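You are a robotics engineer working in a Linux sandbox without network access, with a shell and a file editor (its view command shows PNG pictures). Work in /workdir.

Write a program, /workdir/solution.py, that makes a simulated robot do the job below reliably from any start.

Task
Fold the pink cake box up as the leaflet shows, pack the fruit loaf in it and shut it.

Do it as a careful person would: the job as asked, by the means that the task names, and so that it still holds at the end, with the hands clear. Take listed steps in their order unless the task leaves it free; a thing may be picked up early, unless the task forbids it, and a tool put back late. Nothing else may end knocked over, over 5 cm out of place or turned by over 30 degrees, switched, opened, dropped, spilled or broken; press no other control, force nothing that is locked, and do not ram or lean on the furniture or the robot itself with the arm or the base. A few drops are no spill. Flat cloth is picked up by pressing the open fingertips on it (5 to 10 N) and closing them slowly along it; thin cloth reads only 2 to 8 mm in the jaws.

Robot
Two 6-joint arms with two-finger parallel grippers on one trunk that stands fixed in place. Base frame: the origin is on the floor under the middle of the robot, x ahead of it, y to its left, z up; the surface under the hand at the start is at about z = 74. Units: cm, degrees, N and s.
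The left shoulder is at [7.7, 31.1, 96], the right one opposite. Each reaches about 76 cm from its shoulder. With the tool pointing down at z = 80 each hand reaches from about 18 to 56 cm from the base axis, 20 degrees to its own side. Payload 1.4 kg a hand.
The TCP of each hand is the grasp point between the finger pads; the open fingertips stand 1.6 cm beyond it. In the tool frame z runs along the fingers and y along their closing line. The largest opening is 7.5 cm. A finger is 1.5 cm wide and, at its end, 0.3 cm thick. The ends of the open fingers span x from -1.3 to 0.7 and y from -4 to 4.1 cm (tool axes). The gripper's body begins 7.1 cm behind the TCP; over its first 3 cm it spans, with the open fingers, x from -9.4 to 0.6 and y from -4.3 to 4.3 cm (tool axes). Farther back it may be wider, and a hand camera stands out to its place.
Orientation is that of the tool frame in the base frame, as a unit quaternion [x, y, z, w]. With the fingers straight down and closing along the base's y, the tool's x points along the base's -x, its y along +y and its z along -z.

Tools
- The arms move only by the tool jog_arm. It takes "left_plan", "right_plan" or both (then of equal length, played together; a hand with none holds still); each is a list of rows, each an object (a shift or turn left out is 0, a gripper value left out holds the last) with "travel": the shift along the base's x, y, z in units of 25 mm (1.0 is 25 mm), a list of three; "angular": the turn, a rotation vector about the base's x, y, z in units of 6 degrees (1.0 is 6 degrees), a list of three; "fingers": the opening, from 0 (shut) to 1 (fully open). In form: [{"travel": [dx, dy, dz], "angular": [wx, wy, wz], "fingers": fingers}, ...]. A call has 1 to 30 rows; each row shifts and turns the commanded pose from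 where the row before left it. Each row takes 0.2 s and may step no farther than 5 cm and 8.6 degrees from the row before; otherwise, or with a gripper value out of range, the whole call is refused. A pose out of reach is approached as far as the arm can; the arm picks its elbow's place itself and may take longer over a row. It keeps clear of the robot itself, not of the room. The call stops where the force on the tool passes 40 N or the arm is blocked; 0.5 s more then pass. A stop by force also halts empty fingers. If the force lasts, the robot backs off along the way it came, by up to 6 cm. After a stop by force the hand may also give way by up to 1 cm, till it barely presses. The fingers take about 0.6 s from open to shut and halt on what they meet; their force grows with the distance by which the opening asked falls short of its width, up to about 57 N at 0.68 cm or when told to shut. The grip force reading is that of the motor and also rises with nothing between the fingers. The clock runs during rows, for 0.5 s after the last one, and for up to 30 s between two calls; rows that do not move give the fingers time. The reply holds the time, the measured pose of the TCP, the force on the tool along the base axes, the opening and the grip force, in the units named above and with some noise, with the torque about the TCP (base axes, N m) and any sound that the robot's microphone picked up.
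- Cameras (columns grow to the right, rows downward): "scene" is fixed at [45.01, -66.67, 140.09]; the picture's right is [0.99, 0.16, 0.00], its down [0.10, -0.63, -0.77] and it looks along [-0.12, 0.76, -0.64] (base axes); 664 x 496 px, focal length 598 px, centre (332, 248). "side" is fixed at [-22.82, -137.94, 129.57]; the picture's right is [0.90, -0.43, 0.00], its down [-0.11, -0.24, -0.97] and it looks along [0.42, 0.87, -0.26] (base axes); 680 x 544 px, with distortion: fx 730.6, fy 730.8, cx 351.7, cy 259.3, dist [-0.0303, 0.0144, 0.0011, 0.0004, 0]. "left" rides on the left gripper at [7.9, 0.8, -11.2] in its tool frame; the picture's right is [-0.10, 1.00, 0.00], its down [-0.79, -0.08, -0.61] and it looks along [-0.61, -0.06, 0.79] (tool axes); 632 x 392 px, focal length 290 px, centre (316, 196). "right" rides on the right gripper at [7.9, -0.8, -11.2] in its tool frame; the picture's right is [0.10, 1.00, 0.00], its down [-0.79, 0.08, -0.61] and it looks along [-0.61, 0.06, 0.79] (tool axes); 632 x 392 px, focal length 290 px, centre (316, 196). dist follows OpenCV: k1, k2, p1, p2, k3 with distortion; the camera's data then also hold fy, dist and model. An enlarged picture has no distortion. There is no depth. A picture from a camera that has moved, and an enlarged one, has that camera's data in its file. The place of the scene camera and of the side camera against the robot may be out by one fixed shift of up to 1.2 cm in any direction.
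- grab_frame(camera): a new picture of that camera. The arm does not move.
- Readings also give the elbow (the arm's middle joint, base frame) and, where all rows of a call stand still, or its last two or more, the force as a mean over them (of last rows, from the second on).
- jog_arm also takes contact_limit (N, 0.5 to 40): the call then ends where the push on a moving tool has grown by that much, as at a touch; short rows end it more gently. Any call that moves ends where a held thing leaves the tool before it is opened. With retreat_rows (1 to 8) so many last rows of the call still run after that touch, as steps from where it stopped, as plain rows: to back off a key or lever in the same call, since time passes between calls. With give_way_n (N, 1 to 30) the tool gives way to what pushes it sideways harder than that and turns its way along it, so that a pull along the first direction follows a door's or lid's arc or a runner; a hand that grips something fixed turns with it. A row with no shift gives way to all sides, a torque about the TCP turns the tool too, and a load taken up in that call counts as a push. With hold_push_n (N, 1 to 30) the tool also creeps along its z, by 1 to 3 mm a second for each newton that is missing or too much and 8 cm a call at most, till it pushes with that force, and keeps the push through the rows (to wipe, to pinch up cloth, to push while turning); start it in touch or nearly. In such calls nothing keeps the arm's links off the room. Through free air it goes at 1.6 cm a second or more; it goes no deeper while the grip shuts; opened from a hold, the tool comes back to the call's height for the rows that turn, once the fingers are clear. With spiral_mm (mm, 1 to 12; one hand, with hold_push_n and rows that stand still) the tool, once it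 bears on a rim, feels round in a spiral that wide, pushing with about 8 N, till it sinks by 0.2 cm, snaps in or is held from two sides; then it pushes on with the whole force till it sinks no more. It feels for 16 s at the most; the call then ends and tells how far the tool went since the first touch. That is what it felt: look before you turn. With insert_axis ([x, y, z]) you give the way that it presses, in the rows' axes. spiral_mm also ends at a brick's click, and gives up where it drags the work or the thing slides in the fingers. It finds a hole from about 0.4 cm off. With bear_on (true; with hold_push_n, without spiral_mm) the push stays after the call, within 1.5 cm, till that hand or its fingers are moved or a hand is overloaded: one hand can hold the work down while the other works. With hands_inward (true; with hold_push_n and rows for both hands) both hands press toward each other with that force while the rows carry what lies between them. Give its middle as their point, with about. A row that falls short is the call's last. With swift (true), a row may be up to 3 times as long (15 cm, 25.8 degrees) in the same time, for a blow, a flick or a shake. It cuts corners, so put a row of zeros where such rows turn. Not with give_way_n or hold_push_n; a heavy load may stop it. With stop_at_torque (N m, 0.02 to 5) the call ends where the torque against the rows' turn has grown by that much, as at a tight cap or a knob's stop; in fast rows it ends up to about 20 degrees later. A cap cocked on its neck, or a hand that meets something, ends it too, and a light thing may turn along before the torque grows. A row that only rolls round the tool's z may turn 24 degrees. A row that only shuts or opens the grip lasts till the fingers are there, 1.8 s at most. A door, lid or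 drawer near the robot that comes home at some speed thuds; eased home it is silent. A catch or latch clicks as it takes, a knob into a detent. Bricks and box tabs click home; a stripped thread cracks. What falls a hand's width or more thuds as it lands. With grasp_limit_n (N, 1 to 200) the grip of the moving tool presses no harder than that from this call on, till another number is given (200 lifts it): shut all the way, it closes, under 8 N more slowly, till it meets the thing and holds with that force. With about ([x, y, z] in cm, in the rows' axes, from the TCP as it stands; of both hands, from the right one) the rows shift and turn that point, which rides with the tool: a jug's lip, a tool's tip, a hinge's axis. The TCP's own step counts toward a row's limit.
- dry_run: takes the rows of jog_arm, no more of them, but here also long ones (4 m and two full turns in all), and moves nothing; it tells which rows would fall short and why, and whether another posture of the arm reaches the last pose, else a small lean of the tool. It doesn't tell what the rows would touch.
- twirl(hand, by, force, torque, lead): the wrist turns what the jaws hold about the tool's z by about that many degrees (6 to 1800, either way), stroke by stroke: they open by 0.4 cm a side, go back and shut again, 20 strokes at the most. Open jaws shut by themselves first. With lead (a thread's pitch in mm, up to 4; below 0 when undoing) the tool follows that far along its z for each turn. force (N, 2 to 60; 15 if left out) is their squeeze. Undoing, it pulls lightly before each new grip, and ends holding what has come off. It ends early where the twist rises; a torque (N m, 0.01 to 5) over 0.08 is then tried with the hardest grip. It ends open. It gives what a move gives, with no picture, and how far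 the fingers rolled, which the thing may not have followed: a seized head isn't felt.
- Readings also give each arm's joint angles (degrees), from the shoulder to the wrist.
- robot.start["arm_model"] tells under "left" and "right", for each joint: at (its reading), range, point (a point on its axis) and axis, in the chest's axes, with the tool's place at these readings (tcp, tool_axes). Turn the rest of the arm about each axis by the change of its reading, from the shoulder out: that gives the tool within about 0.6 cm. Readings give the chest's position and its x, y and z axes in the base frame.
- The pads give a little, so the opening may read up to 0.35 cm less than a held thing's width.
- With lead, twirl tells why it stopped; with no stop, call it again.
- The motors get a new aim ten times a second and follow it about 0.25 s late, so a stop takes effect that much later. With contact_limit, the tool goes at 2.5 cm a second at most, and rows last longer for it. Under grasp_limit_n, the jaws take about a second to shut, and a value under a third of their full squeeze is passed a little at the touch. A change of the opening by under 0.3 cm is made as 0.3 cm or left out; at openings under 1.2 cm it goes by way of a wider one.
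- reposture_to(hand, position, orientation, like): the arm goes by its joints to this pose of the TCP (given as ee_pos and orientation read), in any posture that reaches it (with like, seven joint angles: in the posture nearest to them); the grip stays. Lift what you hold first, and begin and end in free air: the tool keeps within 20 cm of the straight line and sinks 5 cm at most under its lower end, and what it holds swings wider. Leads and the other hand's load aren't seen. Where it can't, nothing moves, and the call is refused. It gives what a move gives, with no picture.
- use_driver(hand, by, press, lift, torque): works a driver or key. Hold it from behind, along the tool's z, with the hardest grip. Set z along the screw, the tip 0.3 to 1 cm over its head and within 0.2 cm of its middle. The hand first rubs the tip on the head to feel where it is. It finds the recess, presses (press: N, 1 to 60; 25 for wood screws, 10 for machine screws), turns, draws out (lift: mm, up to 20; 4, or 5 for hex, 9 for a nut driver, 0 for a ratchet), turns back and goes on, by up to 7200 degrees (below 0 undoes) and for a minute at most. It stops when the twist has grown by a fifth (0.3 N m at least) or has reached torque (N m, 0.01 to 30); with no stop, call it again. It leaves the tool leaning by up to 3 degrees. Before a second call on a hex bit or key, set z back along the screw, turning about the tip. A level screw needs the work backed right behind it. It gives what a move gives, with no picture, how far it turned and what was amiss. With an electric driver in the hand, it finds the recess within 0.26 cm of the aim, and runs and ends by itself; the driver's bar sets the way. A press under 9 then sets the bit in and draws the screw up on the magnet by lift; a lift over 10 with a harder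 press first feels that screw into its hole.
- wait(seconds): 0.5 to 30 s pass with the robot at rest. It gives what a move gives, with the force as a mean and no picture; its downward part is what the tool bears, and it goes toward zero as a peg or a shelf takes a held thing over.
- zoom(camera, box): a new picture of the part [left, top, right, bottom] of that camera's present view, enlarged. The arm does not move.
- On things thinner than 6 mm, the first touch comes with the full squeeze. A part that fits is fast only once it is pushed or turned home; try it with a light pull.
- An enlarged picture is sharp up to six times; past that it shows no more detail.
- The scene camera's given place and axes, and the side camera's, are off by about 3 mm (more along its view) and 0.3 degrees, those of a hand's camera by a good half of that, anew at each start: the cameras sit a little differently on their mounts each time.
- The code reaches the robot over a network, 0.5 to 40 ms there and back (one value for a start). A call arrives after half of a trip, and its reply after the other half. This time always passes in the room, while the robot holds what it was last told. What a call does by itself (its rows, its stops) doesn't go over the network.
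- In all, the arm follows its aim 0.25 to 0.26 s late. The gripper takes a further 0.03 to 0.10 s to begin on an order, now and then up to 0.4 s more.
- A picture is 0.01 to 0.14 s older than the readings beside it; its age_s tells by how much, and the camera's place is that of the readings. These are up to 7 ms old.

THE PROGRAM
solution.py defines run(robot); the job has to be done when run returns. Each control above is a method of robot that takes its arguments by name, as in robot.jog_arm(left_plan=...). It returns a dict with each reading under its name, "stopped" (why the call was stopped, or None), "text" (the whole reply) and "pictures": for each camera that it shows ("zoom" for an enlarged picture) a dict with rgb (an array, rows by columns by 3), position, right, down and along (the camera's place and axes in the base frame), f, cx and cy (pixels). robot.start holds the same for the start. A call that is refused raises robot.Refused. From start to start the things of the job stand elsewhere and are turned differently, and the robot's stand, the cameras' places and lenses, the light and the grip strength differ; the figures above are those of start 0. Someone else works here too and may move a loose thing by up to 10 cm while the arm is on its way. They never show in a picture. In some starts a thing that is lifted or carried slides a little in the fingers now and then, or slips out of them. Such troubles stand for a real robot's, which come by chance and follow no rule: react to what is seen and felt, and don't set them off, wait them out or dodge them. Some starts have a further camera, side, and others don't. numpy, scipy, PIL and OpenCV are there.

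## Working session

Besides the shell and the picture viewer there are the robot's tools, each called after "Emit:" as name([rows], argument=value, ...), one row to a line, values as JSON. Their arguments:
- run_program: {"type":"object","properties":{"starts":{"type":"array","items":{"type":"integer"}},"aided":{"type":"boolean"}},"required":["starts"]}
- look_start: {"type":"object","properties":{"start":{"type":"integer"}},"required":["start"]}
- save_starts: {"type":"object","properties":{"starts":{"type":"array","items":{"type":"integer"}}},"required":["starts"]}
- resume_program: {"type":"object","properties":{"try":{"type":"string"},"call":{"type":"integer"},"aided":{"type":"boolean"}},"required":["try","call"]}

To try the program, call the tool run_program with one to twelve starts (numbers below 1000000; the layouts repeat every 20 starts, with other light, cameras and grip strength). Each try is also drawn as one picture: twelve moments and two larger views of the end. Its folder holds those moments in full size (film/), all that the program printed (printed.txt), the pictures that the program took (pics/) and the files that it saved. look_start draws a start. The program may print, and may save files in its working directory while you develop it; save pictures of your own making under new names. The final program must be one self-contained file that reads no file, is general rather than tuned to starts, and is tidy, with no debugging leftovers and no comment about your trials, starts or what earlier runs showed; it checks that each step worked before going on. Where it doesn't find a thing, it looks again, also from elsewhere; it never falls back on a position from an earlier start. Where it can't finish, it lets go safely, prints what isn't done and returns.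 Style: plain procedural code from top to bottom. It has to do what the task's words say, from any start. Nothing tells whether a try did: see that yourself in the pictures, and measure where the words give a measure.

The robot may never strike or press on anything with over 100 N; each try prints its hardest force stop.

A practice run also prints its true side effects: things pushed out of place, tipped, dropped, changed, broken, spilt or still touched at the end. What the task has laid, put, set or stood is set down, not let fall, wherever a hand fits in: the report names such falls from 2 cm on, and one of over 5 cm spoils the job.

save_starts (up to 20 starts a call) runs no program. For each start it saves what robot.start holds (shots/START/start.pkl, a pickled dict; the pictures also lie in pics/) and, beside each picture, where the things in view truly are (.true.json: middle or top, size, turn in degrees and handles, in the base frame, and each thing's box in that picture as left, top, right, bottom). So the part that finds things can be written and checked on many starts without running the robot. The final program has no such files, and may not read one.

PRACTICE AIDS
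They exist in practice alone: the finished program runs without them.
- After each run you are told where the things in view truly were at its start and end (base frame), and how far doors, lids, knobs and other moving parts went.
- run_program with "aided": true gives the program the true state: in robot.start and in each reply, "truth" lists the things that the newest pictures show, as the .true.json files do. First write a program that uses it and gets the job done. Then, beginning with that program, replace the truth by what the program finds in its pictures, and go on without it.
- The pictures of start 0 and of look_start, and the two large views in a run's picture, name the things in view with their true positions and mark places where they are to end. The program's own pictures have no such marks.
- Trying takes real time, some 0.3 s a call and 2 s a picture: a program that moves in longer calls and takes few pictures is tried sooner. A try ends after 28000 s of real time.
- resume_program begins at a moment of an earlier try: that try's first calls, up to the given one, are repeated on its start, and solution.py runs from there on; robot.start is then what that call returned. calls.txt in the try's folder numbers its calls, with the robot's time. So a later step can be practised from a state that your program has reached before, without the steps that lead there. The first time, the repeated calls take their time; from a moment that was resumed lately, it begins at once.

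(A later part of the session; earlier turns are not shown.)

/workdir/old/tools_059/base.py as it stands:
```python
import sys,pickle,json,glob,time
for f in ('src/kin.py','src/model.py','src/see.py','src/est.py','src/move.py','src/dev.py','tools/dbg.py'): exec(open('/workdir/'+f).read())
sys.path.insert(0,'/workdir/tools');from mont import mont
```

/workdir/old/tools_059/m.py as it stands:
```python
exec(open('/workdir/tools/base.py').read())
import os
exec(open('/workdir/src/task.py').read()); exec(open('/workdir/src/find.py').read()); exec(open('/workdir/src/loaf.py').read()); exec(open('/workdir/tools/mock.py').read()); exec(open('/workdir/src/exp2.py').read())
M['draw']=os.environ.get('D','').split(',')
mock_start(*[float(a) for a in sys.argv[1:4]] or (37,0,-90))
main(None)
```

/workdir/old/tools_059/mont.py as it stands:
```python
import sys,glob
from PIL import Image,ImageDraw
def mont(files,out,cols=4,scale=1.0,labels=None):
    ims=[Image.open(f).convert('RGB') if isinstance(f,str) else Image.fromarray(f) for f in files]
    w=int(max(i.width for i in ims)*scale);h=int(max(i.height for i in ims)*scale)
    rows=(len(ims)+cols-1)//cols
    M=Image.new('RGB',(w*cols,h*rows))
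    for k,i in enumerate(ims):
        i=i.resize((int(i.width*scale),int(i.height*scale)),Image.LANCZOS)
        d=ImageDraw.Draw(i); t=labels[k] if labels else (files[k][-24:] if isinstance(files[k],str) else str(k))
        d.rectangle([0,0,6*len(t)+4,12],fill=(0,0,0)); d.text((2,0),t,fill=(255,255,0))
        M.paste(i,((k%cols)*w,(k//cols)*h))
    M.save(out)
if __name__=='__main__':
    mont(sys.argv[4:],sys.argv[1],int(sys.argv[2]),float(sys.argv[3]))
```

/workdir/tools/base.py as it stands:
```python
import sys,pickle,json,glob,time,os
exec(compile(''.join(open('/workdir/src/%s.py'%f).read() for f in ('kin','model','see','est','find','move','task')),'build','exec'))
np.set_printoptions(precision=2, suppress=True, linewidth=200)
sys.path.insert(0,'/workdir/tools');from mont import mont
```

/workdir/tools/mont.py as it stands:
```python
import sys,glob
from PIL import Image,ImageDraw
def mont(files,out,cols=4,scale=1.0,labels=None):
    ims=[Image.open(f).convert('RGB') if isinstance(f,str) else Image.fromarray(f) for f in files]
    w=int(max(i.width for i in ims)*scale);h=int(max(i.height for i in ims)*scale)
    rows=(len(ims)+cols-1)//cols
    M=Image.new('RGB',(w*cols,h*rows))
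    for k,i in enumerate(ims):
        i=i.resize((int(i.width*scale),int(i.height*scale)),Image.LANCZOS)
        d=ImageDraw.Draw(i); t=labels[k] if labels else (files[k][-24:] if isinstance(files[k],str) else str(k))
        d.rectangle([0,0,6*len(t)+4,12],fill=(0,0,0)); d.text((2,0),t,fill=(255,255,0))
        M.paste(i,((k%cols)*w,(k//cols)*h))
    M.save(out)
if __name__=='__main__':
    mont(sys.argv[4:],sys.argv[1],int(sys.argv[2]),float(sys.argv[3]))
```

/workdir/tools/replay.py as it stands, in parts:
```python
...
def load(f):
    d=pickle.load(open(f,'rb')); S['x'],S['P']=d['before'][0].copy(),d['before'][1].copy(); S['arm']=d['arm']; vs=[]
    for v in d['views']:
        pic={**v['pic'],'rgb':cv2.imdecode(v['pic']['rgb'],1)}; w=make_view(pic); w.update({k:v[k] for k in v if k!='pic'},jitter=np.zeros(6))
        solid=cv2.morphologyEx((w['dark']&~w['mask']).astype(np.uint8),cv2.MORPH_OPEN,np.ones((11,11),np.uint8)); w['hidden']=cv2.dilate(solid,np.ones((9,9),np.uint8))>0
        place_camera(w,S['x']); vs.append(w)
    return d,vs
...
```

```bash
cd /workdir && cat src/est.py src/find.py
```

```text
# ---------------------------------------------------------------- one estimate of box, creases, arm errors and cameras

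S = {}
ANGLE_AT = {n: 3 + i for i, n in enumerate(CREASES)}
ERROR_AT = {'left': slice(17, 38), 'right': slice(38, 59)}
CAMERA_AT = {'left': slice(59, 65), 'right': slice(65, 71), 'scene': slice(71, 77), 'side': slice(77, 83)}
TIP_CORNERS = np.array([[0.62, -3.91, 1.55], [0.62, 3.91, 1.55]])


def start_estimate():
    arm = [1.5, 1.5, 1.5, 2.5, 2.5, 2.0] + [0.8] * 3 + [0.7] * 3 + [0.5] * 3 + [0.4] * 6
    sigma = [30, 30, 180] + [0.2] * 14 + arm * 2 + ([0.13] * 3 + [0.2] * 3) * 2 + ([0.8] * 3 + [0.35] * 3) * 2
    S['x'] = np.r_[38.0, 10, np.zeros(len(sigma) - 2)]
    S['P'] = np.diag(np.square(sigma))


def loosen(box=(0, 0), **creases):
    """Lets the estimate allow for what a push may have done: the box by (cm, degrees), creases by degrees."""
    d = np.zeros(len(S['x']))
    d[:3] = box[0], box[0], box[1]
    for name, s in creases.items():
        d[ANGLE_AT[name]] = s
    S['P'] = S['P'] + np.diag(d ** 2)


def expect(spread, **creases):
    """Sets the creases to the angles that they should have now."""
    for name, a in creases.items():
        i = ANGLE_AT[name]
        S['x'][i] = a
        S['P'][i, :] = S['P'][:, i] = 0
        S['P'][i, i] = spread ** 2


def box(x=None):
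    return box_frame(*(S['x'] if x is None else x)[:3])


def frames(x=None):
    x = S['x'] if x is None else x
    return panel_frames(box(x), dict(zip(CREASES, x[3:17])))


def angle(name):
    return S['x'][ANGLE_AT[name]]


def error_basis(hand, q):
    """How the arm's unknown joint offsets, sag and mounting shift and turn the tool from where it is read."""
    _, J, _ = forward(S['arm'][hand], q, True)
    return np.hstack([J, (J * J[2] * 1.9)[:, 1:4], np.eye(6), J * (q - [35, 30, 95, 50, 90, 0]) / 57])


def nudged(T, e):
    return pose(Rot.from_rotvec(e[3:], degrees=True).as_matrix() @ T[:3, :3], T[:3, 3] + e[:3])


def tool(hand):
    """Where the hand truly is."""
    r = S['reading']
    return nudged(read_pose(r, hand), error_basis(hand, read_joints(r, hand)) @ S['x'][ERROR_AT[hand]])


def place_camera(view, x):
    """Sets the view's camera pose from the estimate; returns its pivot and how the estimate moves it."""
    name, C = view['name'], camera_pose(view['pic'])
    D = np.zeros((6, len(x)))
    if name in HANDS:
        M = view['read']
        D[:, ERROR_AT[name]] = view['basis']
        D[:3, CAMERA_AT[name]][:, :3] = D[3:, CAMERA_AT[name]][:, 3:] = M[:3, :3]
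    else:
        M = C
        D[:, CAMERA_AT[name]] = np.eye(6)
    T = nudged(M, D @ x + view['jitter'])
    view['C'] = T @ np.linalg.inv(M) @ C
    return T[:3, 3], D


def view_of(name, pic):
    view = make_view(pic)
    view.update(name=name, jitter=np.zeros(6))
    if name in HANDS:
        view.update(read=read_pose(S['reading'], name), basis=error_basis(name, read_joints(S['reading'], name)))
    solid = cv2.morphologyEx((view['dark'] & ~view['mask']).astype(np.uint8), cv2.MORPH_OPEN, np.ones((11, 11), np.uint8))
    view['hidden'] = cv2.dilate(solid, np.ones((9, 9), np.uint8)) > 0
    place_camera(view, S['x'])
    return view


def observe(H, residual, noise):
    K = S['P'] @ H.T @ np.linalg.inv(H @ S['P'] @ H.T + noise ** 2 * np.eye(len(H)))
    S['x'] = S['x'] + K @ residual
    S['P'] = S['P'] - K @ H @ S['P']


def calibrate_mount(hand, pic):
    """Finds how the camera sits on the hand from where it shows the two open fingertips."""
    K = np.linalg.inv(read_pose(S['reading'], hand)) @ camera_pose(pic)
    g = cv2.GaussianBlur(pic['rgb'].astype(np.float32).max(2), (0, 0), 0.6)
    for corner, nominal in zip(TIP_CORNERS, project(pic, K, TIP_CORNERS)):
        x0, y0 = int(nominal[0]) - 14, int(nominal[1]) - 12
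        sub = cv2.resize(g[y0:y0 + 34, x0:x0 + 28], None, fx=4, fy=4, interpolation=cv2.INTER_CUBIC)
        low, high = np.percentile(sub[-24:], 15), np.median(sub[:24])
        count, label, stats, _ = cv2.connectedComponentsWithStats((sub < (low + high) / 2).astype(np.uint8))
        if high - low < 35 or count < 2:
            continue
        ys, xs = np.nonzero(label == 1 + np.argmax(stats[1:, 4]))
        top = np.sort(ys)[min(6, len(ys) - 1)]
        seen = np.array([x0 + (xs[ys <= top + 12].mean() + 0.5) / 4 - 0.5, y0 + (top + 0.5) / 4 - 0.5])
        if np.linalg.norm(seen - nominal) < 10:
            H = np.zeros((2, len(S['x'])))
            H[:, CAMERA_AT[hand]] = np.array([(project(pic, nudged(np.eye(4), 0.01 * e) @ K, corner) - nominal) / 0.01
                                              for e in np.eye(6)]).T
            observe(H, seen - nominal - H @ S['x'], 0.6)


def fit(views, x, spans):
    """Fits the estimate, from x on, to the outlines in the views. Returns it with its covariance."""
    n = len(x)
    x = x.copy()
    jitter = np.concatenate([np.repeat((0.05, 0.12) if v['name'] in HANDS else (0.01, 0.01), 3) for v in views])
    prior = np.diag(np.r_[np.zeros(n), jitter ** -2.0])
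    prior[:n, :n] = np.linalg.inv(S['P'])
    for v in views:
        v['jitter'] = np.zeros(6)
        place_camera(v, x)
    for reach in spans:
        found = [match_outline(v, frames(x), reach) for v in views]
        for _ in range(3):
            F = frames(x)
            stack = np.array(list(F.values()))
            A, g = prior.copy(), prior @ np.concatenate([S['x'] - x] + [-v['jitter'] for v in views])
            for k, (v, (R, target, ok)) in enumerate(zip(views, found)):
                pivot, D = place_camera(v, x)
                R, target, C = R[ok], target[ok], v['C']
                part, normal = R[:, 0].astype(int), R[:, 6:8]
                X = np.einsum('nij,nj->ni', stack[part, :3, :3], R[:, 1:4]) + stack[part, :3, 3]
                Q = (X - C[:3, 3]) @ C[:3, :3]
                G = v['pic']['f'] / Q[:, 2:] * np.c_[normal, -(normal * Q[:, :2]).sum(1) / Q[:, 2]] @ C[:3, :3].T
                miss = ((target - project(v['pic'], C, X)) * normal).sum(1)
                J = np.zeros((len(R), len(A)))
                J[:, n + 6 * k:n + 6 * k + 6] = twist = -np.c_[G, np.radians(np.cross(X - pivot, G))]
                J[:, :n] = twist @ D
                J[:, :3] = np.c_[G[:, :2], np.radians(np.cross(X - F['base'][:3, 3], G)[:, 2])]
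                for name, i in ANGLE_AT.items():
                    T, p = F[name], PANELS[name]
                    J[:, i] = MOVED_BY[name][part] * np.radians(np.cross(X - apply(T, p['point']), G) @ (T[:3, :3] @ p['axis']))
                noise = np.hypot(0.05 * v['pic']['f'] / Q[:, 2], 0.6) + 0.4 * (reach - 3)
                w = 0.25 / (np.hypot(0.05 * v['pic']['f'] / Q[:, 2], 0.6) * noise) / (1 + (miss / noise / 1.5) ** 2) ** 2
                A += J.T @ (w[:, None] * J)
                g += J.T @ (w * miss)
            step = np.linalg.solve(A, g)
            x += step[:n]
            for v, s in zip(views, step[n:].reshape(-1, 6)):
                v['jitter'] += s
                place_camera(v, x)
    return x, np.linalg.inv(A)[:n, :n]


def grab(name, around=None, radius=17):
    """A view from a hand camera, or from a fixed camera enlarged around a point."""
    robot = S['robot']
    if name in HANDS or around is None:
        return view_of(name, robot.grab_frame(camera=name)['pictures'][name])
    pic = robot.start['pictures'][name]
    C = camera_pose(pic)
    u, v = project(pic, C, around)
    rows, cols = pic['rgb'].shape[:2]
    h = min(radius * pic['f'] / np.linalg.norm(around - C[:3, 3]), rows / 2)
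    w = h * cols / rows
    u, v = np.clip(u, w, cols - w), np.clip(v, h, rows - h)
    return view_of(name, robot.zoom(camera=name, box=[float(a) for a in (u - w, v - h, u + w, v + h)])['pictures']['zoom'])


# ---------------------------------------------------------------- finding the box and the loaf

CELL = 0.5
GRID = np.stack(np.meshgrid(np.arange(-10, 90, CELL), np.arange(-50, 62, CELL), [TABLE + CARD], indexing='ij'), -1)[:, :, 0]


def wrap(deg):
    return (deg + 180) % 360 - 180


def tally(views, x):
    """How many outline points are found in the views, and how many should be: those before other card needn't."""
    hits = total = 0
    for view in views:
        place_camera(view, x)
        R, target, ok = match_outline(view, frames(x), 4)
        found = ok & (np.linalg.norm(target - R[:, 4:6], axis=1) < 3)
        backed = profiles(render(view, frames(x)), R[:, 4:6], R[:, 6:8], np.array([6.0]))[:, 0] > 0 if len(R) else found
        hits, total = hits + found.sum(), total + (found | ~backed).sum()
    return hits, total


def agreement(views, x):
    hits, total = tally(views, x)
    return hits / max(total, 60)


def likeness(views, x):
    """Rates an estimate: outline that is there counts for it; outline that isn't, and wrongly coloured areas, against it."""
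    hits, total = tally(views, x)
    wrong = 0
    for view in views:
        drawn = render(view, frames(x), 4) > 0
        seen, blind = (m[2::4, 2::4][:drawn.shape[0], :drawn.shape[1]] for m in (view['mask'], view['hidden'] | view['crust']))
        wrong += ((drawn != seen) & ~blind).sum()
    return hits - 0.5 * (total - hits) - 0.15 * wrong


def scan_crease(views, name, angles):
    """Sets a crease to that one of the angles at which the box is most like the views."""
    def at(a):
        x = S['x'].copy()
        x[ANGLE_AT[name]] = a
        return x
    expect(4, **{name: max(angles, key=lambda a: likeness(views, at(a)))})


def table_map(view):
    """What a view says of each cell of the table: above 0 where pink card hides it, below 0 where it is bare."""
    u = project(view['pic'], view['C'], GRID).astype(np.float32)
    evidence = np.where(view['mask'], 1, np.where(view['hidden'], 0, -0.5)).astype(np.float32)
    weight = ((GRID - view['C'][:3, 3]) @ view['C'][:3, 2] > 3) * (1 if view['name'] in HANDS else 2)
    return (cv2.remap(evidence, u[..., 0], u[..., 1], cv2.INTER_NEAREST) * weight).astype(np.float32)


def shadow(view, x, half=56):
    """The cells round the box's middle that it hides from the camera."""
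    out, eye = np.zeros((2 * half + 1, 2 * half + 1), np.float32), view['C'][:3, 3]
    for name, T in frames(x).items():
        P = apply(T, np.c_[PANELS[name]['poly'], np.zeros(len(PANELS[name]['poly']))])
        P = eye + (P - eye) * ((TABLE + CARD - eye[2]) / np.minimum(P[:, 2] - eye[2], -2))[:, None]
        cv2.fillPoly(out, [np.round((P[:, 1::-1] - x[1::-1]) / CELL + half).astype(np.int32)], 1)
    return out


def likely_places(views):
    """Tries the box, folded as it is, at all places and turns. Returns the three best unlike ones."""
    maps, found, best = [table_map(v) for v in views], [], []
    near = np.linalg.norm(GRID[..., :2] - [38, 8], axis=2) < 36
    for yaw in range(-180, 180, 6):
        x = np.r_[S['x'][:2], yaw, S['x'][3:]]
        score = near * sum(cv2.dilate(cv2.filter2D(m, -1, shadow(v, x), borderType=cv2.BORDER_CONSTANT),
                                      np.ones((9, 9) if v['name'] in HANDS else (3, 3))) for v, m in zip(views, maps))
        cell = np.unravel_index(np.argmax(cv2.GaussianBlur(score, (0, 0), 2)), score.shape)
        found.append((score.max(), *GRID[cell][:2], yaw))
    for _, *place in sorted(found, reverse=True):
        if all(abs(wrap(place[2] - p[2])) > 25 for p in best):
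            best.append(place)
    return best[:3]


def locate_box(views):
    """Finds the box anywhere in the views. Tells whether it did."""
    before, fits = (S['x'], S['P']), []
    for place in [before[0][:3]] + likely_places(views):
        S['x'], S['P'] = np.r_[place, before[0][3:]], before[1].copy()
        S['P'][:3] = S['P'][:, :3] = 0
        loosen((1.5, 4))
        x, P = fit(views, S['x'], (40, 30, 20, 12, 8, 5, 3, 3))
        fits.append((agreement(views, x), x, P))
    quality, x, P = max(fits, key=lambda f: f[0])
    S['x'], S['P'] = (x, P) if quality > 0.6 else before
    for view in views:
        place_camera(view, S['x'])
    return quality > 0.6


def look(*cameras, **ranges):
    """Updates the estimate from new pictures. Creases whose angle is in doubt are searched for over a range (low, high)."""
    views = [grab(name, box()[:3, 3]) for name in cameras]
    loosen(**{name: 15 for name in ranges})
    x, P = fit(views, S['x'], (25, 15, 8, 5, 3, 3))
    if ranges:
        before, S['x'] = S['x'], x
        for name, (low, high) in ranges.items():
            scan_crease(views, name, np.arange(low, high + 1, 4))
            before[ANGLE_AT[name]] = angle(name)
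        x, S['x'] = S['x'], before
        x, P = fit(views, x, (6, 4, 3, 3))
    if agreement(views, x) < 0.5:
        raise Failed('the box is not where it was')
    S['x'], S['P'] = x, P
    return views


def on_plane(view, pixels, z):
    """Where the rays through pixels meet the level z."""
    pic, C = view['pic'], view['C']
    rays = np.c_[(np.asarray(pixels, float) + 0.5 - [pic['cx'], pic['cy']]) / pic['f'], np.ones(len(pixels))] @ C[:3, :3].T
    return C[:3, 3] + rays * ((z - C[2, 3]) / np.minimum(rays[:, 2], -0.05))[:, None]


def see_loaf(view, height=0.0):
    """The top of a loaf that stands at a height above the table, as (x, y, yaw, how far its outline is from a whole loaf's), or None."""
    mask = cv2.morphologyEx(view['crust'].astype(np.uint8), cv2.MORPH_OPEN, np.ones((3, 3), np.uint8))
    mask = cv2.morphologyEx(mask, cv2.MORPH_CLOSE, np.ones((9, 9), np.uint8))
    best = None
    for contour in cv2.findContours(mask, cv2.RETR_EXTERNAL, cv2.CHAIN_APPROX_NONE)[0]:
        P = on_plane(view, contour[:, 0], TABLE + height + 2.65)[:, :2].astype(np.float32)
        (x, y), (a, b), yaw = cv2.minAreaRect(P)
        if a < b:
            a, b, yaw = b, a, yaw + 90
        misfit = abs(a - 10.9) + 2 * abs(b - 5.1)
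        if a * b > 8 and a < 16 and b < 9 and 12 < x < 70 and abs(y) < 50 and (best is None or misfit < best[3]):
            best = x, y, yaw, misfit
    return best
```

```bash
cd /workdir && cat tools/m.py; cat tools/mc.py; cat tools/tune.py; ls tools
```

```text
# m.py start first last [touch]
exec(open('/workdir/tools/base.py').read()); exec(open('/workdir/tools/mock.py').read())
M['draw']=os.environ.get('D','').split(',')
first,last=int(sys.argv[2]),int(sys.argv[3])
for n in eval('['+sys.argv[1]+']'):
    print('START',n); mock_start(n)
    if last<=3: EASELS=({12:(46,19.5),8:(49.5,20),3:(46,29),2:(47,42),0:(67,16),9:(64,17),15:(55,18.5),7:(51,31),14:(55,26),17:(56,25),1:(55,30),16:(54,29)}.get(n,(56,30)),)
    for k,(what,f,*a) in enumerate(STEPS[:last]):
        M['touch']=len(sys.argv)>4 and k>=first; M['every']=2 if k>=first else 1000
        if last>3 and k>=first: print('--',k,what,'t%.0f'%M['t'],S['x'][:3])
        try: globals()[f.__name__](*a)
        except Failed as e: print('FAILED',k,what,e); break
# mc.py first last n : reach failures under random arm errors / box offsets
exec(open('/workdir/tools/tune.py').read())
import collections,traceback
def check(*a,**k): pass
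first,last,n=map(int,sys.argv[1:4]); seed=int(sys.argv[4]) if len(sys.argv)>4 else 0
rng=np.random.default_rng(seed); fails=collections.Counter()
_slide2=_slide
def slide_held(hand,*stops):
    _slide2(hand,*stops); S['x'][:3]+=rng.normal(size=3)*[0.35,0.35,1.2]
_expect=expect
def expect(spread,**c):
    _expect(spread,**c)
    if c.get('back')==47 or c.get('back')==43: S['x'][ANGLE_AT['back']]=rng.uniform(36,50)
saved=prepare(first); M['every']=10**6
for i in range(n):
    S.update(copy.deepcopy(saved[0])); S['reading']=dict(saved[1]); M['loaf']=saved[2]
    S['x'][17:59]=rng.normal(size=42)*np.sqrt(np.diag(S['P']))[17:59]
    for h in HANDS: take_over(h)
    for k,(what,f,*a) in list(enumerate(STEPS))[first:last]:
        if k==3: S['x'][:3]=np.array(FOR_SIDES)+rng.uniform(-1,1,3)*[0.8,0.8,3]
        elif k>3: S['x'][:3]+=rng.normal(size=3)*[0.25,0.25,0.8]
        try: globals()[f.__name__](*a)
        except Failed as e:
            tb=[t for t in traceback.extract_tb(e.__traceback__) if t.name not in('g','move','travel','<module>','press','slide_held')]
            fails[(k,' '.join('%s:%d'%(t.name,t.lineno) for t in tb),str(e).split()[1])]+=1; break
for k,v in sorted(fails.items()): print(v,k)
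exec(open('/workdir/tools/base.py').read()); exec(open('/workdir/tools/mock.py').read())
import copy,ast
SRC=open('/workdir/src/task.py').read()
FUN={n.name:ast.get_source_segment(SRC,n) for n in ast.parse(SRC).body if isinstance(n,ast.FunctionDef)}
_say=say
def say(*a,**k): pass
_check=check
def check(q,w,c=''):
    _check(q,w,c)
    if not c:
        for h,ns in M.get('avoid',{}).items():
            T=forward(S['arm'][h],q[h]); F=frames()
            for n in ns: note('card',min(gap(a,T,PS[n],F[n]) for a in hand_solids(h,w[h]).values()),h[0]+n)
LIM['card']=0.5
def prepare(first,n=17):
    mock_start(n); M['every']=1000
    for what,f,*a in STEPS[:first]: globals()[f.__name__](*a)
    M['every']=2
    return copy.deepcopy({k:v for k,v in S.items() if k not in('robot','reading')}),dict(S['reading']),M['loaf']
def edit(*subs):
    src=dict(FUN)
    for f,a,b in subs:
        assert a in src[f],(f,a); src[f]=src[f].replace(a,b)
    for f in {s[0] for s in subs}: exec(src[f],globals())
def trial(saved,first,last,verbose=False,shift=(0,0,0)):
    S.update(copy.deepcopy(saved[0])); S['reading']=dict(saved[1]); M['loaf']=saved[2]; M['rep']={}; S['x'][:3]+=shift
    try:
        for what,f,*a in STEPS[first:last]: globals()[f.__name__](*a)
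    except Failed as e: return -10,str(e)
    r=sorted(((v[0]-LIM[k])*{'limit':0.3,'card':2}.get(k,1),k+' '+v[1]) for k,v in M['rep'][''].items())
    if verbose: print([(round(float(a),1),b) for a,b in r[:5]])
    return r[0][0]+0.2*min(r[1][0],1.5),r[0][1]
def search(f,x0,sd,n=100,seed=0):
    rng=np.random.default_rng(seed); x=np.array(x0,float); b=f(x); sd=np.array(sd,float)
    for i in range(n):
        y=x+sd*rng.normal(size=len(x))*(1-0.75*i/n); v=f(y)
        if v[0]>b[0]: x,b=y,v
    return x,b
base.py
bound.pkl
gap.py
m.py
mc.py
mock.py
mont.py
opt.py
rect.py
replay.py
selfc.py
selfc2.py
t_find.py
t_top.py
tune.py
```

```bash
cd /workdir && sed -n 80,101p runs/069_start8/log.txt | cut -c1-260; echo; sed -n 215,234p runs/069_start13/log.txt | cut -c1-260; echo;  sed -n 140,166p runs/069_start17/log.txt | cut -c1-260; ls runs/069_start8 | tail -20
```

```text
 t survey:996 #121 t221 
LOOK 36 survey:997 #123 agree 205/207 199/199 err [ 0.1 -0.5 -0.6]  cpu 0.9
STEP 5 turn the right front ear in #123 t221
 t fold_front_ear:1071 #126 t229 
LOOK 38 fold_front_ear:1072 #128 agree 76/138 147/148 err [-0.1 -0.4 -0.6]  cpu 0.2
 m fold_front_ear:1073 #129 t231 | l tip [-3.2 9. 2.1] off [-0.1 -0.4 0.1] F [-5. -9. 6.] w 0.00 | r tip [8.6 -8.5 7. ] off [0.2 -0.1 -0. ] F [2. -0. 2.] w 7.48
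 m press:875 #130 t232 | box [40.1 -0.6 -94. ] | l tip [-3.6 7.8 0.1] off [-0.5 -1.6 -0.8] F [-5. -10. 3.] w 0.00
 m press:876 #131 t234 | l tip [-3.7 8. -0.1] off [-0.6 -1.4 -0.3] F [-3. -8. 20.] w 0.00
 m fold_front_ear:1075 #132 t235 | r tip [8.4 -8.4 3.5] off [0. 0. 0.1] F [-1. 1. 3.] w 7.48
 m fold_front_ear:1076 #133 t237 fearR 12 sideR 94 | r tip [6.3 -8.1 3.4] off [0.5 -0.1 0. ] F [4. -3. 1.] w 1.51
 g pinch_card:869 #134 t238 fearR 29 sideR 89 | r tip [5.9 -7.8 3.6] off [0.1 0.2 0.2] F [3. -1. 0.] w 0.20
 m fold_front_ear:1078 #135 t243 fearR 146 | box [39.9 -0.6 -96. ] | r tip [5.6 -1.2 3.3] off [-0.2 0.4 -0.1] F [4. 1. 1.] w 0.23
 w fold_front_ear:1079 #136 t252 | box [39.9 -0.6 -97. ]
 m fold_front_ear:1080 #137 t255 fearR 87 | r tip [3.5 -4.8 3.5] off [-0.4 0.1 0.1] F [2. -3. 0.] w 0.20
 g fold_front_ear:1081 #138 t256 sideR 87 | r tip [3.8 -5. 3.5] off [-0.2 -0.2 0.1] F [3. -4. 2.] w 2.00
 m fold_front_ear:1083 #139 t257 | r tip [3.8 -5. 8.3] off [-0.2 -0.2 0.3] F [1. 0. -3.] w 2.00
 m let_go:881 #140 t260 | l tip [-2.8 9.3 6.2] off [0.3 -0.1 -0. ] F [3. 6. -1.] w 0.00
  NOTE 142 stops so far: 1
  NOTE 142 stopped in row 8 (left hand): the arm was blocked; the commanded pose is now the measured one
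 t fold_front_ear:1085 #142 t263 
TROUBLE fold_front_ear (1,) stopped in row 8 (left hand): the arm was blocked; the commanded pose is now the measured one #142

 m fold_wing:1245 #293 t552 back 43 flap -8 lid 2 wingL 92 | l tip [-7.3 10.8 10.2] off [-0.2 -0.1 -0. ] F [3. -4. 0.] w 0.20
 g fold_wing:1246 #294 t553 | l tip [-7. 10.8 10.2] off [0.1 -0. -0.1] F [4. -3. 0.] w 3.00
 m fold_wing:1247 #295 t555 | l tip [-6.9 16. 15.6] off [0.2 -0.3 -0.1] F [2. -4. 1.] w 3.00
 t survey_lid:1204 #297 t560 
LOOK 65 survey_lid:1205 #299 agree 177/181 85/86 err [-0.3  0.5  0. ]  cpu 1.4
STEP 12 fold the right wing in #299 t560
 t hold_front:983 #301 t564 
 m slide_held:946 #302 t567 lid 0 | box [37.2 -13.3 31. ] | r tip [-13.2 -4.4 3.5] off [-0.4 0. 0.1] F [5. -1. -1.] w 0.88
LOOK 67 hold_front:985 #304 agree 84/86 err [-0.5  0.3 -0.1]  cpu 0.2
 t fold_wing:1238 #307 t572 | box [37.6 -13. 31. ]
LOOK 68 fold_wing:1239 #309 agree 14/15 85/86 err [-0.5  0.3 -0. ]  cpu 0.3
 m fold_wing:1241 #310 t575 | l tip [10.6 12.7 8.6] off [0.2 -0.1 0.4] F [-2. 4. 2.] w 5.00
 g pinch_card:869 #311 t577 back 46 lid -3 wingR 11 | l tip [10.7 12.6 8.6] off [0.3 -0.2 0.4] F [-2. 4. 2.] w 0.20
 m fold_wing:1243 #312 t583 back 36 flap -15 lid 3 wingR 156 | box [37.8 -13.2 30. ] | l tip [4. 12.8 8.2] off [-0.2 -0.1 -0.1] F [-0. 0. 5.] w 0.20
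 w fold_wing:1244 #313 t591 
 m fold_wing:1245 #314 t594 back 38 flap -8 wingR 92 | box [37.9 -13.1 31. ] | l tip [7.3 11.3 10.1] off [0.2 -0.2 0.3] F [-1. 5. 2.] w 0.20
  NOTE 315 left hand out of reach, approached as far as the arm can: row 1 (row 1: the arm can't take that pose from this posture; short by 0.0 cm and 3.0 degrees)
 g fold_wing:1246 #315 t595 lid 1 | l tip [7.3 11.3 10.2] off [0. 0. 0.] F [0. 0. 0.] w 3.00
TROUBLE fold_wing (1,) left hand out of reach, approached as far as the arm can: row 1 (row 1: the arm can't take that pose from this posture; short by 0.0 cm and 3.0 degrees) #315

LOOK 35 lock_front:1163 #175 agree 137/137 err [0.4 0.8 0.2]  cpu 0.1
 m press:875 #176 t322 | r tip [-2.8 -4.7 6.2] off [-0.2 0. -0.1] F [0. -0. 2.] w 0.00
  NOTE 177 heard: click, click
 m press:876 #177 t324 inner 88 top 91 | r tip [-2.6 -4.7 5.5] off [0. 0. -0.2] F [-1. 0. 22.] w 0.00
 m lock_front:1165 #178 t327 <89.5 91.5 87.8> | r tip [-2.7 -4.6 7.4] off [-0.1 0.1 -0.1] F [1. -0. -3.] w 3.01
STEP 8 turn the left back ear in #178 t327
 t hold_front:975 #180 t328 
LOOK 36 hold_front:976 #181 agree 135/136 err [0.3 0.9 0.3]  cpu 0.1
 m hold_front:977 #182 t330 | r tip [-2.6 -4.5 3.4] off [0. 0.2 0. ] F [1. -0. 2.] w 3.01
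 g hold_front:979 #184 t333 | box [37.6 -4.7 2. ] | r tip [-2.6 -4.7 3.3] off [0. 0. -0.1] F [-1. -0. 5.] w 0.88
 m slide_held:946 #185 t334 | box [40.6 -9.6 -2. ] | r tip [-0.1 -9.8 3.4] off [-0. -0.1 -0. ] F [-5. -2. 1.] w 0.88
LOOK 37 hold_front:985 #189 agree 113/113 err [ 0.3  0.8 -0. ]  cpu 0.1
 t fold_back_ear:1190 #192 t342 
 m fold_back_ear:1191 #193 t346 bearL 152 | box [40.5 -9.9 -3. ] | l tip [-5.5 1.9 4.3] off [-1. -0.7 0.5] F [4. 0. -0.] w 0.00
 w fold_back_ear:1192 #194 t355 
 m fold_back_ear:1193 #195 t358 bearL 91 | l tip [-7.3 8.7 7.6] off [-0.1 -0. -0.2] F [-1. -1. -2.] w 0.00
LOOK 38 fold_back_ear:1195 #197 agree 109/111 124/124 err [0.5 1.  0.8]  cpu 1.2
STEP 9 turn the right back ear in #197 t358
 m slide_held:946 #198 t361 | box [35.9 -11.8 0. ] | r tip [-6.9 -7.2 3.4] off [0.2 -0. 0. ] F [4. 3. -1.] w 0.88
LOOK 40 hold_front:985 #200 agree 125/125 err [0.4 1.  0.1]  cpu 0.1
 t fold_back_ear:1190 #203 t366 
 m fold_back_ear:1191 #204 t370 bearR 78 | box [35.5 -11.7 1. ] | l tip [6.4 1.9 5.4] off [1.9 -0.6 1.6] F [-3. 4. 2.] w 0.00
 w fold_back_ear:1192 #205 t378 bearR 72
 m fold_back_ear:1193 #206 t381 bearR 17 | l tip [7. 8.6 7.8] off [-0.1 -0.1 -0. ] F [-0. -0. -3.] w 0.00
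LOOK 41 fold_back_ear:1195 #208 agree 75/78 76/79 err [ 0.6  0.8 -0.5]  cpu 1.1
TROUBLE fold_back_ear (1,) the ear stays at 19 degrees #208
s024_locate_left.jpg
s025_locate_side.jpg
s026_locate_scene.jpg
s027_locate_right.jpg
s028_locate_left.jpg
s029_locate_side.jpg
s030_lift_side_left.jpg
s031_lift_side_right.jpg
s032_survey_left.jpg
s033_survey_right.jpg
s034_lift_side_left.jpg
s035_lift_side_right.jpg
s036_survey_left.jpg
s037_survey_right.jpg
s038_fold_front_ear_left.jpg
s039_fold_front_ear_right.jpg
s040_trouble_right.jpg
s041_trouble_left.jpg
s042_trouble_side.jpg
solution.py
```

```bash
cd /workdir && cat tools/mock.py; cat tools/base.py; cat src/kin.py
```

```text
# offline kinematic stand-in: exec after tools/base.py and task files
from scipy.spatial import ConvexHull
def boxpts(x,y,z): return np.array([(a,b,c) for a in x for b in y for c in z],float)
def hand_parts(h,w):
    P={}
    for s in (1,-1):
        lev=lambda z,x0,t: boxpts([x0,0.6],[s*w/2,s*(w/2+t)],[z])
        P['f%+d'%s]=np.vstack([lev(1.6,-0.85,0.3),lev(-2.4,-5.6,1.5)])
        P['u%+d'%s]=np.vstack([lev(-2.4,-5.6,1.5),lev(-3.7,-9.4,2.0),lev(-6.3,-9.4,2.3)])
    P['rail']=boxpts([-9.4,0.8],[-4.4,4.4],[-8.6,-6.3])
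    a=np.arange(8)*np.pi/4
    P['cyl']=np.array([(-4.4+3.1*np.cos(t),3.1*np.sin(t),z) for t in a for z in (-8.6,-17)])
    P['plug']=boxpts([-9.6,-6],[-1.5,1.5],[-12,-8.6])
    y=0.8 if h=='left' else -0.8
    P['boom']=boxpts([-1.5,8],[min(0,y)-0.5,max(0,y)+0.5],[-13,-12]); P['cam']=boxpts([7.2,10.4],[y-1.3,y+1.3],[-14,-10.7])
    return P
def solid(V,step=0.7):
    H=ConvexHull(V); E={tuple(sorted((s[i],s[j]))) for s in H.simplices for i,j in((0,1),(1,2),(0,2))}
    pts=np.vstack([np.linspace(V[i],V[j],int(np.linalg.norm(V[i]-V[j])/step)+2) for i,j in E])
    return np.unique(H.equations.round(5),axis=0),pts
_c={}
def hand_solids(h,w):
    k=(h,round(w*2)/2)
    if k not in _c: _c[k]={n:solid(V) for n,V in hand_parts(*k).items()}
    return _c[k]
PS={n:solid(np.array([(x,y,z) for x,y in p['poly'] for z in (-.14,.14)]),0.5) for n,p in PANELS.items()}
def gap(A,TA,B,TB):
    T=np.linalg.inv(TB)@TA; P=apply(T,A[1]); d=(P@B[0][:,:3].T+B[0][:,3]).max(1).min()
    if d>4: return d
    P=apply(np.linalg.inv(T),B[1]); return min(d,(P@A[0][:,:3].T+A[0][:,3]).max(1).min())
def caps(h,q):
    T,_,p=forward(S['arm'][h],q,True); wr=apply(T,[-4.4,0,-17])
    return {'upper':(p[1],p[2],4.0),'fore':(p[2],p[3],4.0),'wrist':(p[3],p[4],3.8),'neck':(p[4],wr,3.5)}
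EASELS=((46,19.5),)
M={'tag':'','rep':{},'t':0,'frames':[],'every':2}
def note(k,v,what):
    r=M['rep'].setdefault(M['tag'],{})
    if k not in r or v<r[k][0]: r[k]=(v,what)
def easel_dist(E):
    return min(np.linalg.norm(np.maximum(np.c_[x0-E[:,0],y0-0.2*np.maximum(E[:,0]-x0,0)-E[:,1],E[:,2]-100.5],0),axis=1).min() for x0,y0 in EASELS)
def check(q,w,c=''):
    T={h:forward(S['arm'][h],q[h]) for h in HANDS}; H={h:hand_solids(h,w[h]) for h in HANDS}
    W={h:np.vstack([apply(T[h],s[1]) for s in H[h].values()]) for h in HANDS}
    C={h:{n:(np.linspace(a,b,12),r) for n,(a,b,r) in caps(h,q[h]).items()} for h in HANDS}
    if np.linalg.norm(T['left'][:3,3]-T['right'][:3,3])<34:
        note(c+'hands',*min((gap(a,T['left'],b,T['right']),m+'/'+n) for m,a in H['left'].items() for n,b in H['right'].items()))
    for h,o in (HANDS,HANDS[::-1]):
        for n,(P,r) in C[h].items():
            note(c+'arms',np.linalg.norm(P[:,None]-W[o][None,::3],axis=2).min()-r,h[0]+n+'/hand')
            for m,(Q,r2) in C[o].items(): note(c+'arms',np.linalg.norm(P[:,None]-Q[None],axis=2).min()-r-r2,h[0]+n+'/'+m)
        A=np.vstack([W[h]]+[P-[r,0,0] for n,(P,r) in C[h].items() if n in('wrist','neck')])
        note(c+'ped',np.maximum(A[:,0]-16,np.maximum(A[:,2]-88,82-A[:,2])).min(),h[0])
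        if not c:
            for n,(E,r) in {'hand':(W[h],0),**C[h]}.items(): note('easel',easel_dist(E)-r,h[0]+n)
        if not c: note('table',*min((apply(T[h],s[1])[:,2].min()-74,h[0]+n) for n,s in H[h].items() if n[0]!='f'))
def mock_follow(goals,widths=None,strains=None,free=False,rest=1,**o):
    n=len(next(iter(goals.values()))); widths=widths or {}
    for i in range(n):
        for h in goals:
            q=S['goal'][h]=np.array(goals[h][i]); c=q+(strains[h][i] if strains else 0); rg=S['arm'][h]['range']
            room=np.minimum(c-rg[:,0],rg[:,1]-c)+[0,0,-5,0,0,M.get('j6',6)]; note('limit',room.min(),h[0]+'j%d'%(room.argmin()+1))
            if h in widths: S['width'][h]=widths[h][i]
            S['command'][h]=c
        if i%M['every']==0 or i==n-1:
            check(S['goal'],S['width'])
            if any(np.abs(S['command'][h]-S['goal'][h]).max()>1 for h in HANDS): check(S['command'],S['width'],'C')
    M['t']+=0.2*(n+rest)+0.5
    for h in goals: set_reading(h)
def set_reading(h):
    T=forward(S['arm'][h],S['goal'][h]); r=S['reading']
    r[h+'_ee_pos']=T[:3,3]; r[h+'_orientation']=Rot.from_matrix(T[:3,:3]).as_quat(); r[h+'_width']=S['width'][h]
    j=np.zeros(7); j[JOINTS]=S['goal'][h]; r[h+'_joint angles']=j
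def touching(margin=0.3):
    out=[]
    for h in HANDS:
        T=forward(S['arm'][h],S['goal'][h])
        for n,F in frames().items():
            d,m=min((gap(a,T,PS[n],F),m) for m,a in hand_solids(h,S['width'][h]).items())
            if d<margin: out.append('%s%s/%s %.1f'%(h[0],m,n,d))
    return out
def picture(name,views=((25,-60),(10,0),(89,-90)),size=420,span=44):
    ims=[]
    for el,az in views:
        e=turn([0,0,1],az)@turn([0,1,0],-el); R=box()[:3,:3]@e; c=box()[:3,3]+[0,0,8]
        pr=lambda P:np.int32(np.c_[(P-c)@R[:,1],-(P-c)@R[:,2]]*size/span+size/2)
        im=np.full((size,size,3),255,np.uint8); items=[]
        for n,F in frames().items():
            P=apply(F,np.c_[PANELS[n]['poly'],np.zeros(len(PANELS[n]['poly']))]); items.append((P,(200,170,255)))
        for h,col in zip(HANDS,((200,140,100),(110,180,110))):
            T=forward(S['arm'][h],S['goal'][h]); items+=[(apply(T,V),col) for V in hand_parts(h,S['width'][h]).values()]
            for a,b,r in caps(h,S['goal'][h]).values(): cv2.line(im,*map(tuple,pr(np.array([a,b]))),(225,225,225),int(2*r*size/span))
        for P,col in sorted(items,key=lambda i:(i[0]@R[:,0]).mean()):
            u=cv2.convexHull(pr(P)); o=im.copy(); cv2.fillPoly(o,[u],col); im=cv2.addWeighted(o,.7,im,.3,0); cv2.polylines(im,[u],True,(40,40,40))
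        ims.append(im)
    im=np.hstack(ims); cv2.putText(im,name,(5,15),0,.5,(0,0,0)); M['frames'].append(im); cv2.imwrite('/workdir/v/m.png',np.vstack(M['frames']))
def mock_start(n=17,place=None,loaf=None):
    st=pickle.load(open('/workdir/shots/%d/start.pkl'%n,'rb'))
    class Refused(Exception): pass
    class R: start=st
    R.Refused=Refused
    start_estimate(); start_motion(R); S['clicks']=2; S['reading']=dict(st); M['t']=0; M['rep']={}
    T={t['name']:t for f in glob.glob('/workdir/shots/%d/pics/*.true.json'%n) for t in json.load(open(f))['things']}
    b=T['pink cake box']; S['x'][:3]=place or (*b['centre'][:2],b['yaw'])
    M['loaf']=loaf or (*T['fruit loaf']['centre'][:2],T['fruit loaf']['yaw'])
def mock_grip(rest=3,**w):
    for h in HANDS:
        if h in w: S['width'][h]=w[h]; set_reading(h)
LIM={'Chands':3.5,'Carms':5,'Cped':2.5,'hands':3.5,'arms':5,'ped':2.5,'table':1,'limit':10,'easel':2.5}
def say(tag,touch=False,always=False):
    r=M['rep'].pop(M['tag'],{})
    bad=' '.join('%s %.1f %s;'%(k,*v) for k,v in r.items() if v[0]<LIM[k])
    if bad or always: print('%-22s t%.0f'%(tag,M['t']),bad,'|' if touch else '',', '.join(touching()) if touch else '')
    if tag in M.get('draw',()): picture(tag)
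follow=mock_follow; grip=mock_grip
def wait(s): M['t']+=s
def settle(*a,**k): pass
def look(*a,**k): return [None]
def find_box(views=()):
    if not views:
        x,y,z=32, np.clip(S['x'][1], -5, 8), 16
        travel({'left': over(x, y + 14, z), 'right': over(x, y - 14, z)}, z)
def begin(): pass
def grab(*a,**k): return None
def see_loaf(*a): return (*M['loaf'],0)
def require(fact,trouble): pass
def opening(hand):
    w=S['width'][hand]
    return 0.85 if w==0 and np.linalg.norm(tip(hand)-[-2.6,-4.75,3.4])<1.5 else w
_put=put_loaf
def put_loaf(T,w):
    _put(T,w); M['loaf']=(*apply(T,TIP)[:2],180)
def traced(f):
    def g(*a,**k):
        M['depth']=M.get('depth',0)+1
        try: return f(*a,**k)
        finally:
            M['depth']-=1
            if not M['depth']:
                fr=sys._getframe(1); say(' %s:%d'%(fr.f_code.co_name,fr.f_lineno),M.get('touch'),M.get('touch'))
    return g
move=traced(move); travel=traced(travel)

def easel_gap(B):
    P=np.vstack([apply(F,PS[n][1]) for n,F in frames(np.r_[B,S['x'][3:]]).items()]); z=P[:,2]-74
    return easel_dist(P)
_slide=slide_held
def slide_held(hand,*stops):
    st=np.vstack([S['x'][:3],stops])
    note('easel',min(easel_gap(p) for a,b in zip(st,st[1:]) for p in np.linspace(a,b,7)[1:]),'box'); _slide(hand,*stops)
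import sys,pickle,json,glob,time,os
exec(compile(''.join(open('/workdir/src/%s.py'%f).read() for f in ('kin','model','see','est','find','move','task')),'build','exec'))
np.set_printoptions(precision=2, suppress=True, linewidth=200)
sys.path.insert(0,'/workdir/tools');from mont import mont
import re

import cv2
import numpy as np
from scipy.spatial.transform import Rotation as Rot

HANDS = ('left', 'right')
JOINTS = [0, 1, 3, 4, 5, 6]


def pose(R=None, p=None):
    T = np.eye(4)
    if R is not None:
        T[:3, :3] = R
    if p is not None:
        T[:3, 3] = p
    return T


def turn(axis, deg):
    a = np.asarray(axis, float)
    a = a / np.linalg.norm(a)
    K = np.array([[0, -a[2], a[1]], [a[2], 0, -a[0]], [-a[1], a[0], 0]])
    t = np.radians(deg)
    return np.eye(3) + np.sin(t) * K + (1 - np.cos(t)) * K @ K


def hinge(point, axis, deg):
    R = turn(axis, deg)
    return pose(R, np.asarray(point) - R @ np.asarray(point, float))


def rotvec(R):
    return Rot.from_matrix(R).as_rotvec(degrees=True)


def read_pose(r, hand):
    return pose(Rot.from_quat(r[hand + '_orientation']).as_matrix(), r[hand + '_ee_pos'])


def read_joints(r, hand):
    return np.array(r[hand + '_joint angles'], float)[JOINTS]


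def load_arm(start, hand):
    m = start['arm_model'][hand]
    C = np.array(start['chest axes'], float).T
    o = np.array(start['chest position'], float)
    U, _, Vt = np.linalg.svd(C @ np.array(m['tool_axes'], float).T)
    axes = np.array(m['axis'], float)[JOINTS] @ C.T
    return {'at': np.array(m['at'])[JOINTS], 'range': np.array(m['range'])[JOINTS],
            'point': np.array(m['point'])[JOINTS] @ C.T + o,
            'axis': axes / np.linalg.norm(axes, axis=1)[:, None],
            'tool': pose(U @ Vt, C @ np.array(m['tcp']) + o)}


def forward(arm, q, jac=False):
    T = np.eye(4)
    pts, axs = [], []
    for p, a, d in zip(arm['point'], arm['axis'], q - arm['at']):
        pts.append(T[:3, :3] @ p + T[:3, 3])
        axs.append(T[:3, :3] @ a)
        T = T @ hinge(p, a, d)
    T = T @ arm['tool']
    if not jac:
        return T
    axs = np.array(axs)
    return T, np.vstack([np.radians(np.cross(axs, T[:3, 3] - np.array(pts))).T, axs.T]), np.array(pts)


def inverse(arm, T, q):
    q = np.array(q, float)
    for _ in range(40):
        F, J, _ = forward(arm, q, True)
        e = np.r_[T[:3, 3] - F[:3, 3], rotvec(T[:3, :3] @ F[:3, :3].T)]
        if np.abs(e).max() < 1e-3:
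            break
        step = np.linalg.solve(J.T @ J + 1e-4 * np.eye(6), J.T @ e)
        q += step * min(1, 20 / np.abs(step).max())
    return q, np.abs(e).max()
```

```bash
cd /workdir && ls runs/069_start8/film; python3 tools/mont.py v/a.png 2 1 runs/069_start8/s042_trouble_side.jpg runs/069_start8/s041_trouble_left.jpg $(ls runs/069_start8/film/* | tail -2); python3 - <<'E'
import json,glob
for n in (8,12,15,3):
    T={t['name']:t for f in glob.glob('/workdir/shots/%d/pics/*.true.json'%n) for t in json.load(open(f))['things']}
    print(n,[(k,{a:b for a,b in v.items() if a in('centre','size','yaw')}) for k,v in T.items() if 'cake box' not in k])
E
```

```text
00_0s.png
01_14s.png
02_40s.png
03_53s.png
04_66s.png
05_87s.png
06_107s.png
07_118s.png
08_144s.png
09_174s.png
10_223s.png
11_263s.png
8 [('fruit loaf', {'centre': [30.1, -27.4, 75.5], 'size': [11.0, 5.1, 3.0], 'yaw': 171.0})]
12 [('fruit loaf', {'centre': [35.7, -21.8, 75.5], 'size': [11.0, 5.1, 3.0], 'yaw': -139.0})]
15 [('fruit loaf', {'centre': [34.6, -16.1, 75.5], 'size': [11.0, 5.1, 3.0], 'yaw': -110.0})]
3 [('fruit loaf', {'centre': [32.7, -8.4, 75.5], 'size': [11.0, 5.1, 3.0], 'yaw': 124.0})]
```

View /workdir/v/a.png

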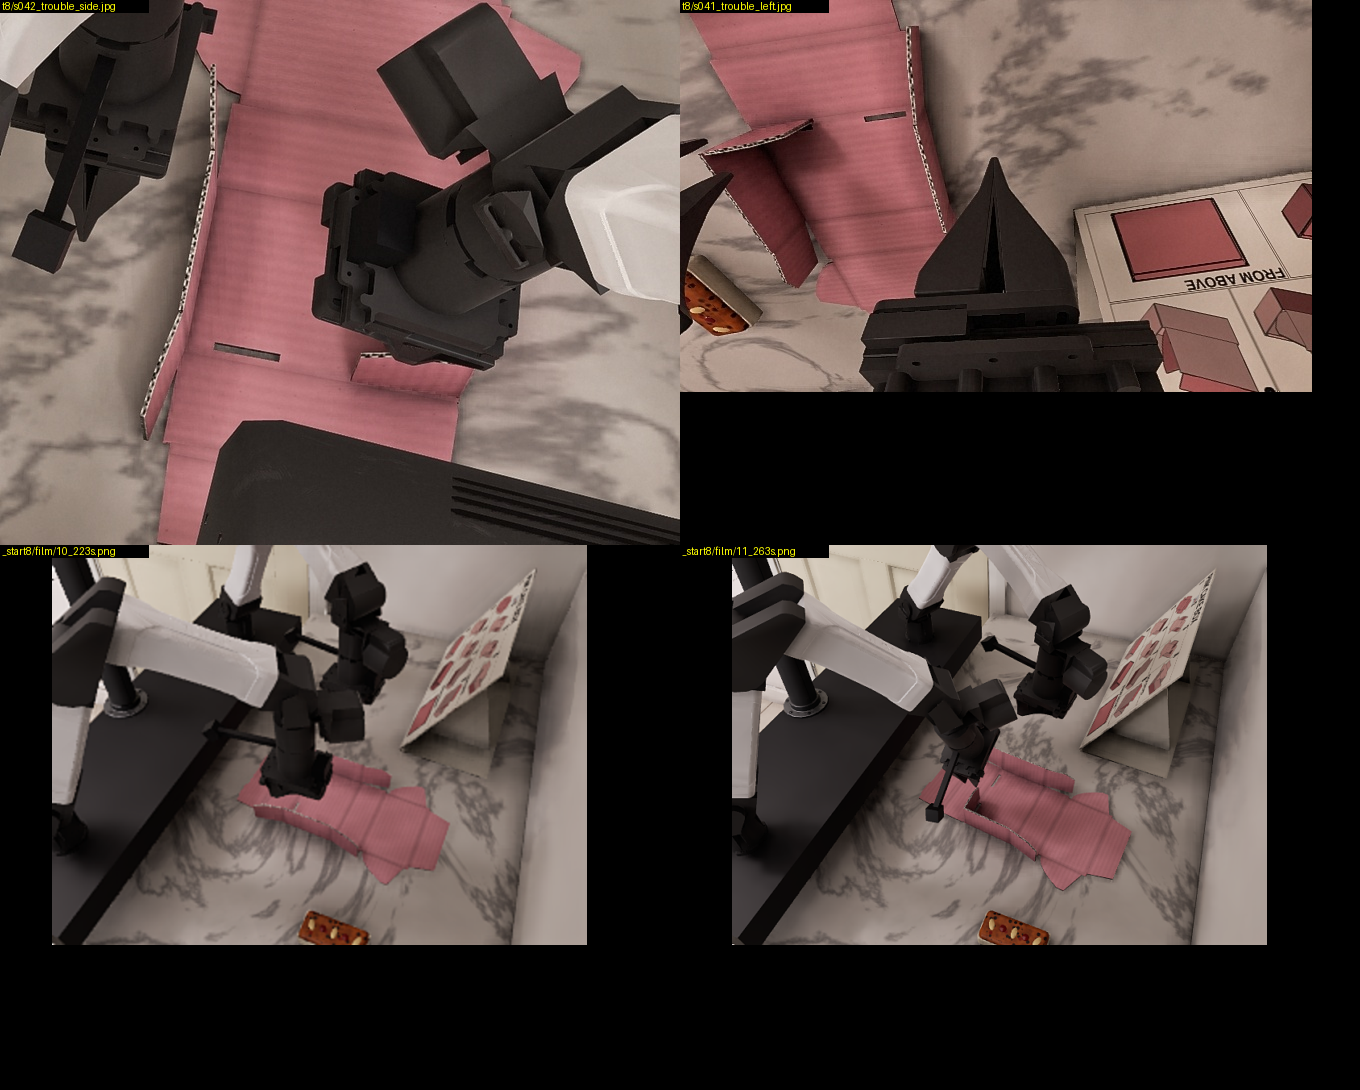

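```bash
cd /workdir && cat tools/rect.py; ls shots/8/pics; cat runs/069_start8/calls.txt | sed -n 125,146p | cut -c1-200; python3 tools/mont.py v/a.png 2 1 shots/8/pics/*scene.png shots/8/pics/*side.png shots/8/pics/*left.png shots/8/pics/*right.png
```

```text
import json,cv2,numpy as np,sys
def cam(f):
    c=json.load(open(f+'.json')); c={k:(np.array(v) if isinstance(v,list) else v) for k,v in c.items()}
    c['rgb']=cv2.imread(f+'.png')[:,:,::-1].copy(); return c
def proj(c,P):
    d=np.asarray(P)-c['position']; z=d@c['along']
    return np.stack([c['cx']+c['f']*(d@c['right'])/z,c['cy']+c['f']*(d@c['down'])/z],-1)
000_left.json
000_left.png
000_left.true.json
000_right.json
000_right.png
000_right.true.json
000_scene.json
000_scene.png
000_scene.true.json
000_side.json
000_side.png
000_side.true.json
125 228.4 s jog_arm
126 229.4 s jog_arm
127 229.4 s grab_frame
128 229.4 s grab_frame
129 231.2 s jog_arm
130 232.1 s jog_arm
131 233.8 s jog_arm
132 235.1 s jog_arm
133 236.9 s jog_arm
134 238.4 s jog_arm
135 243.2 s jog_arm
136 251.7 s wait
137 254.6 s jog_arm
138 255.9 s jog_arm
139 257.2 s jog_arm
140 259.8 s jog_arm
141 260.7 s jog_arm
142 263.4 s jog_arm
143 263.4 s grab_frame
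144 263.4 s grab_frame
145 263.4 s zoom
```

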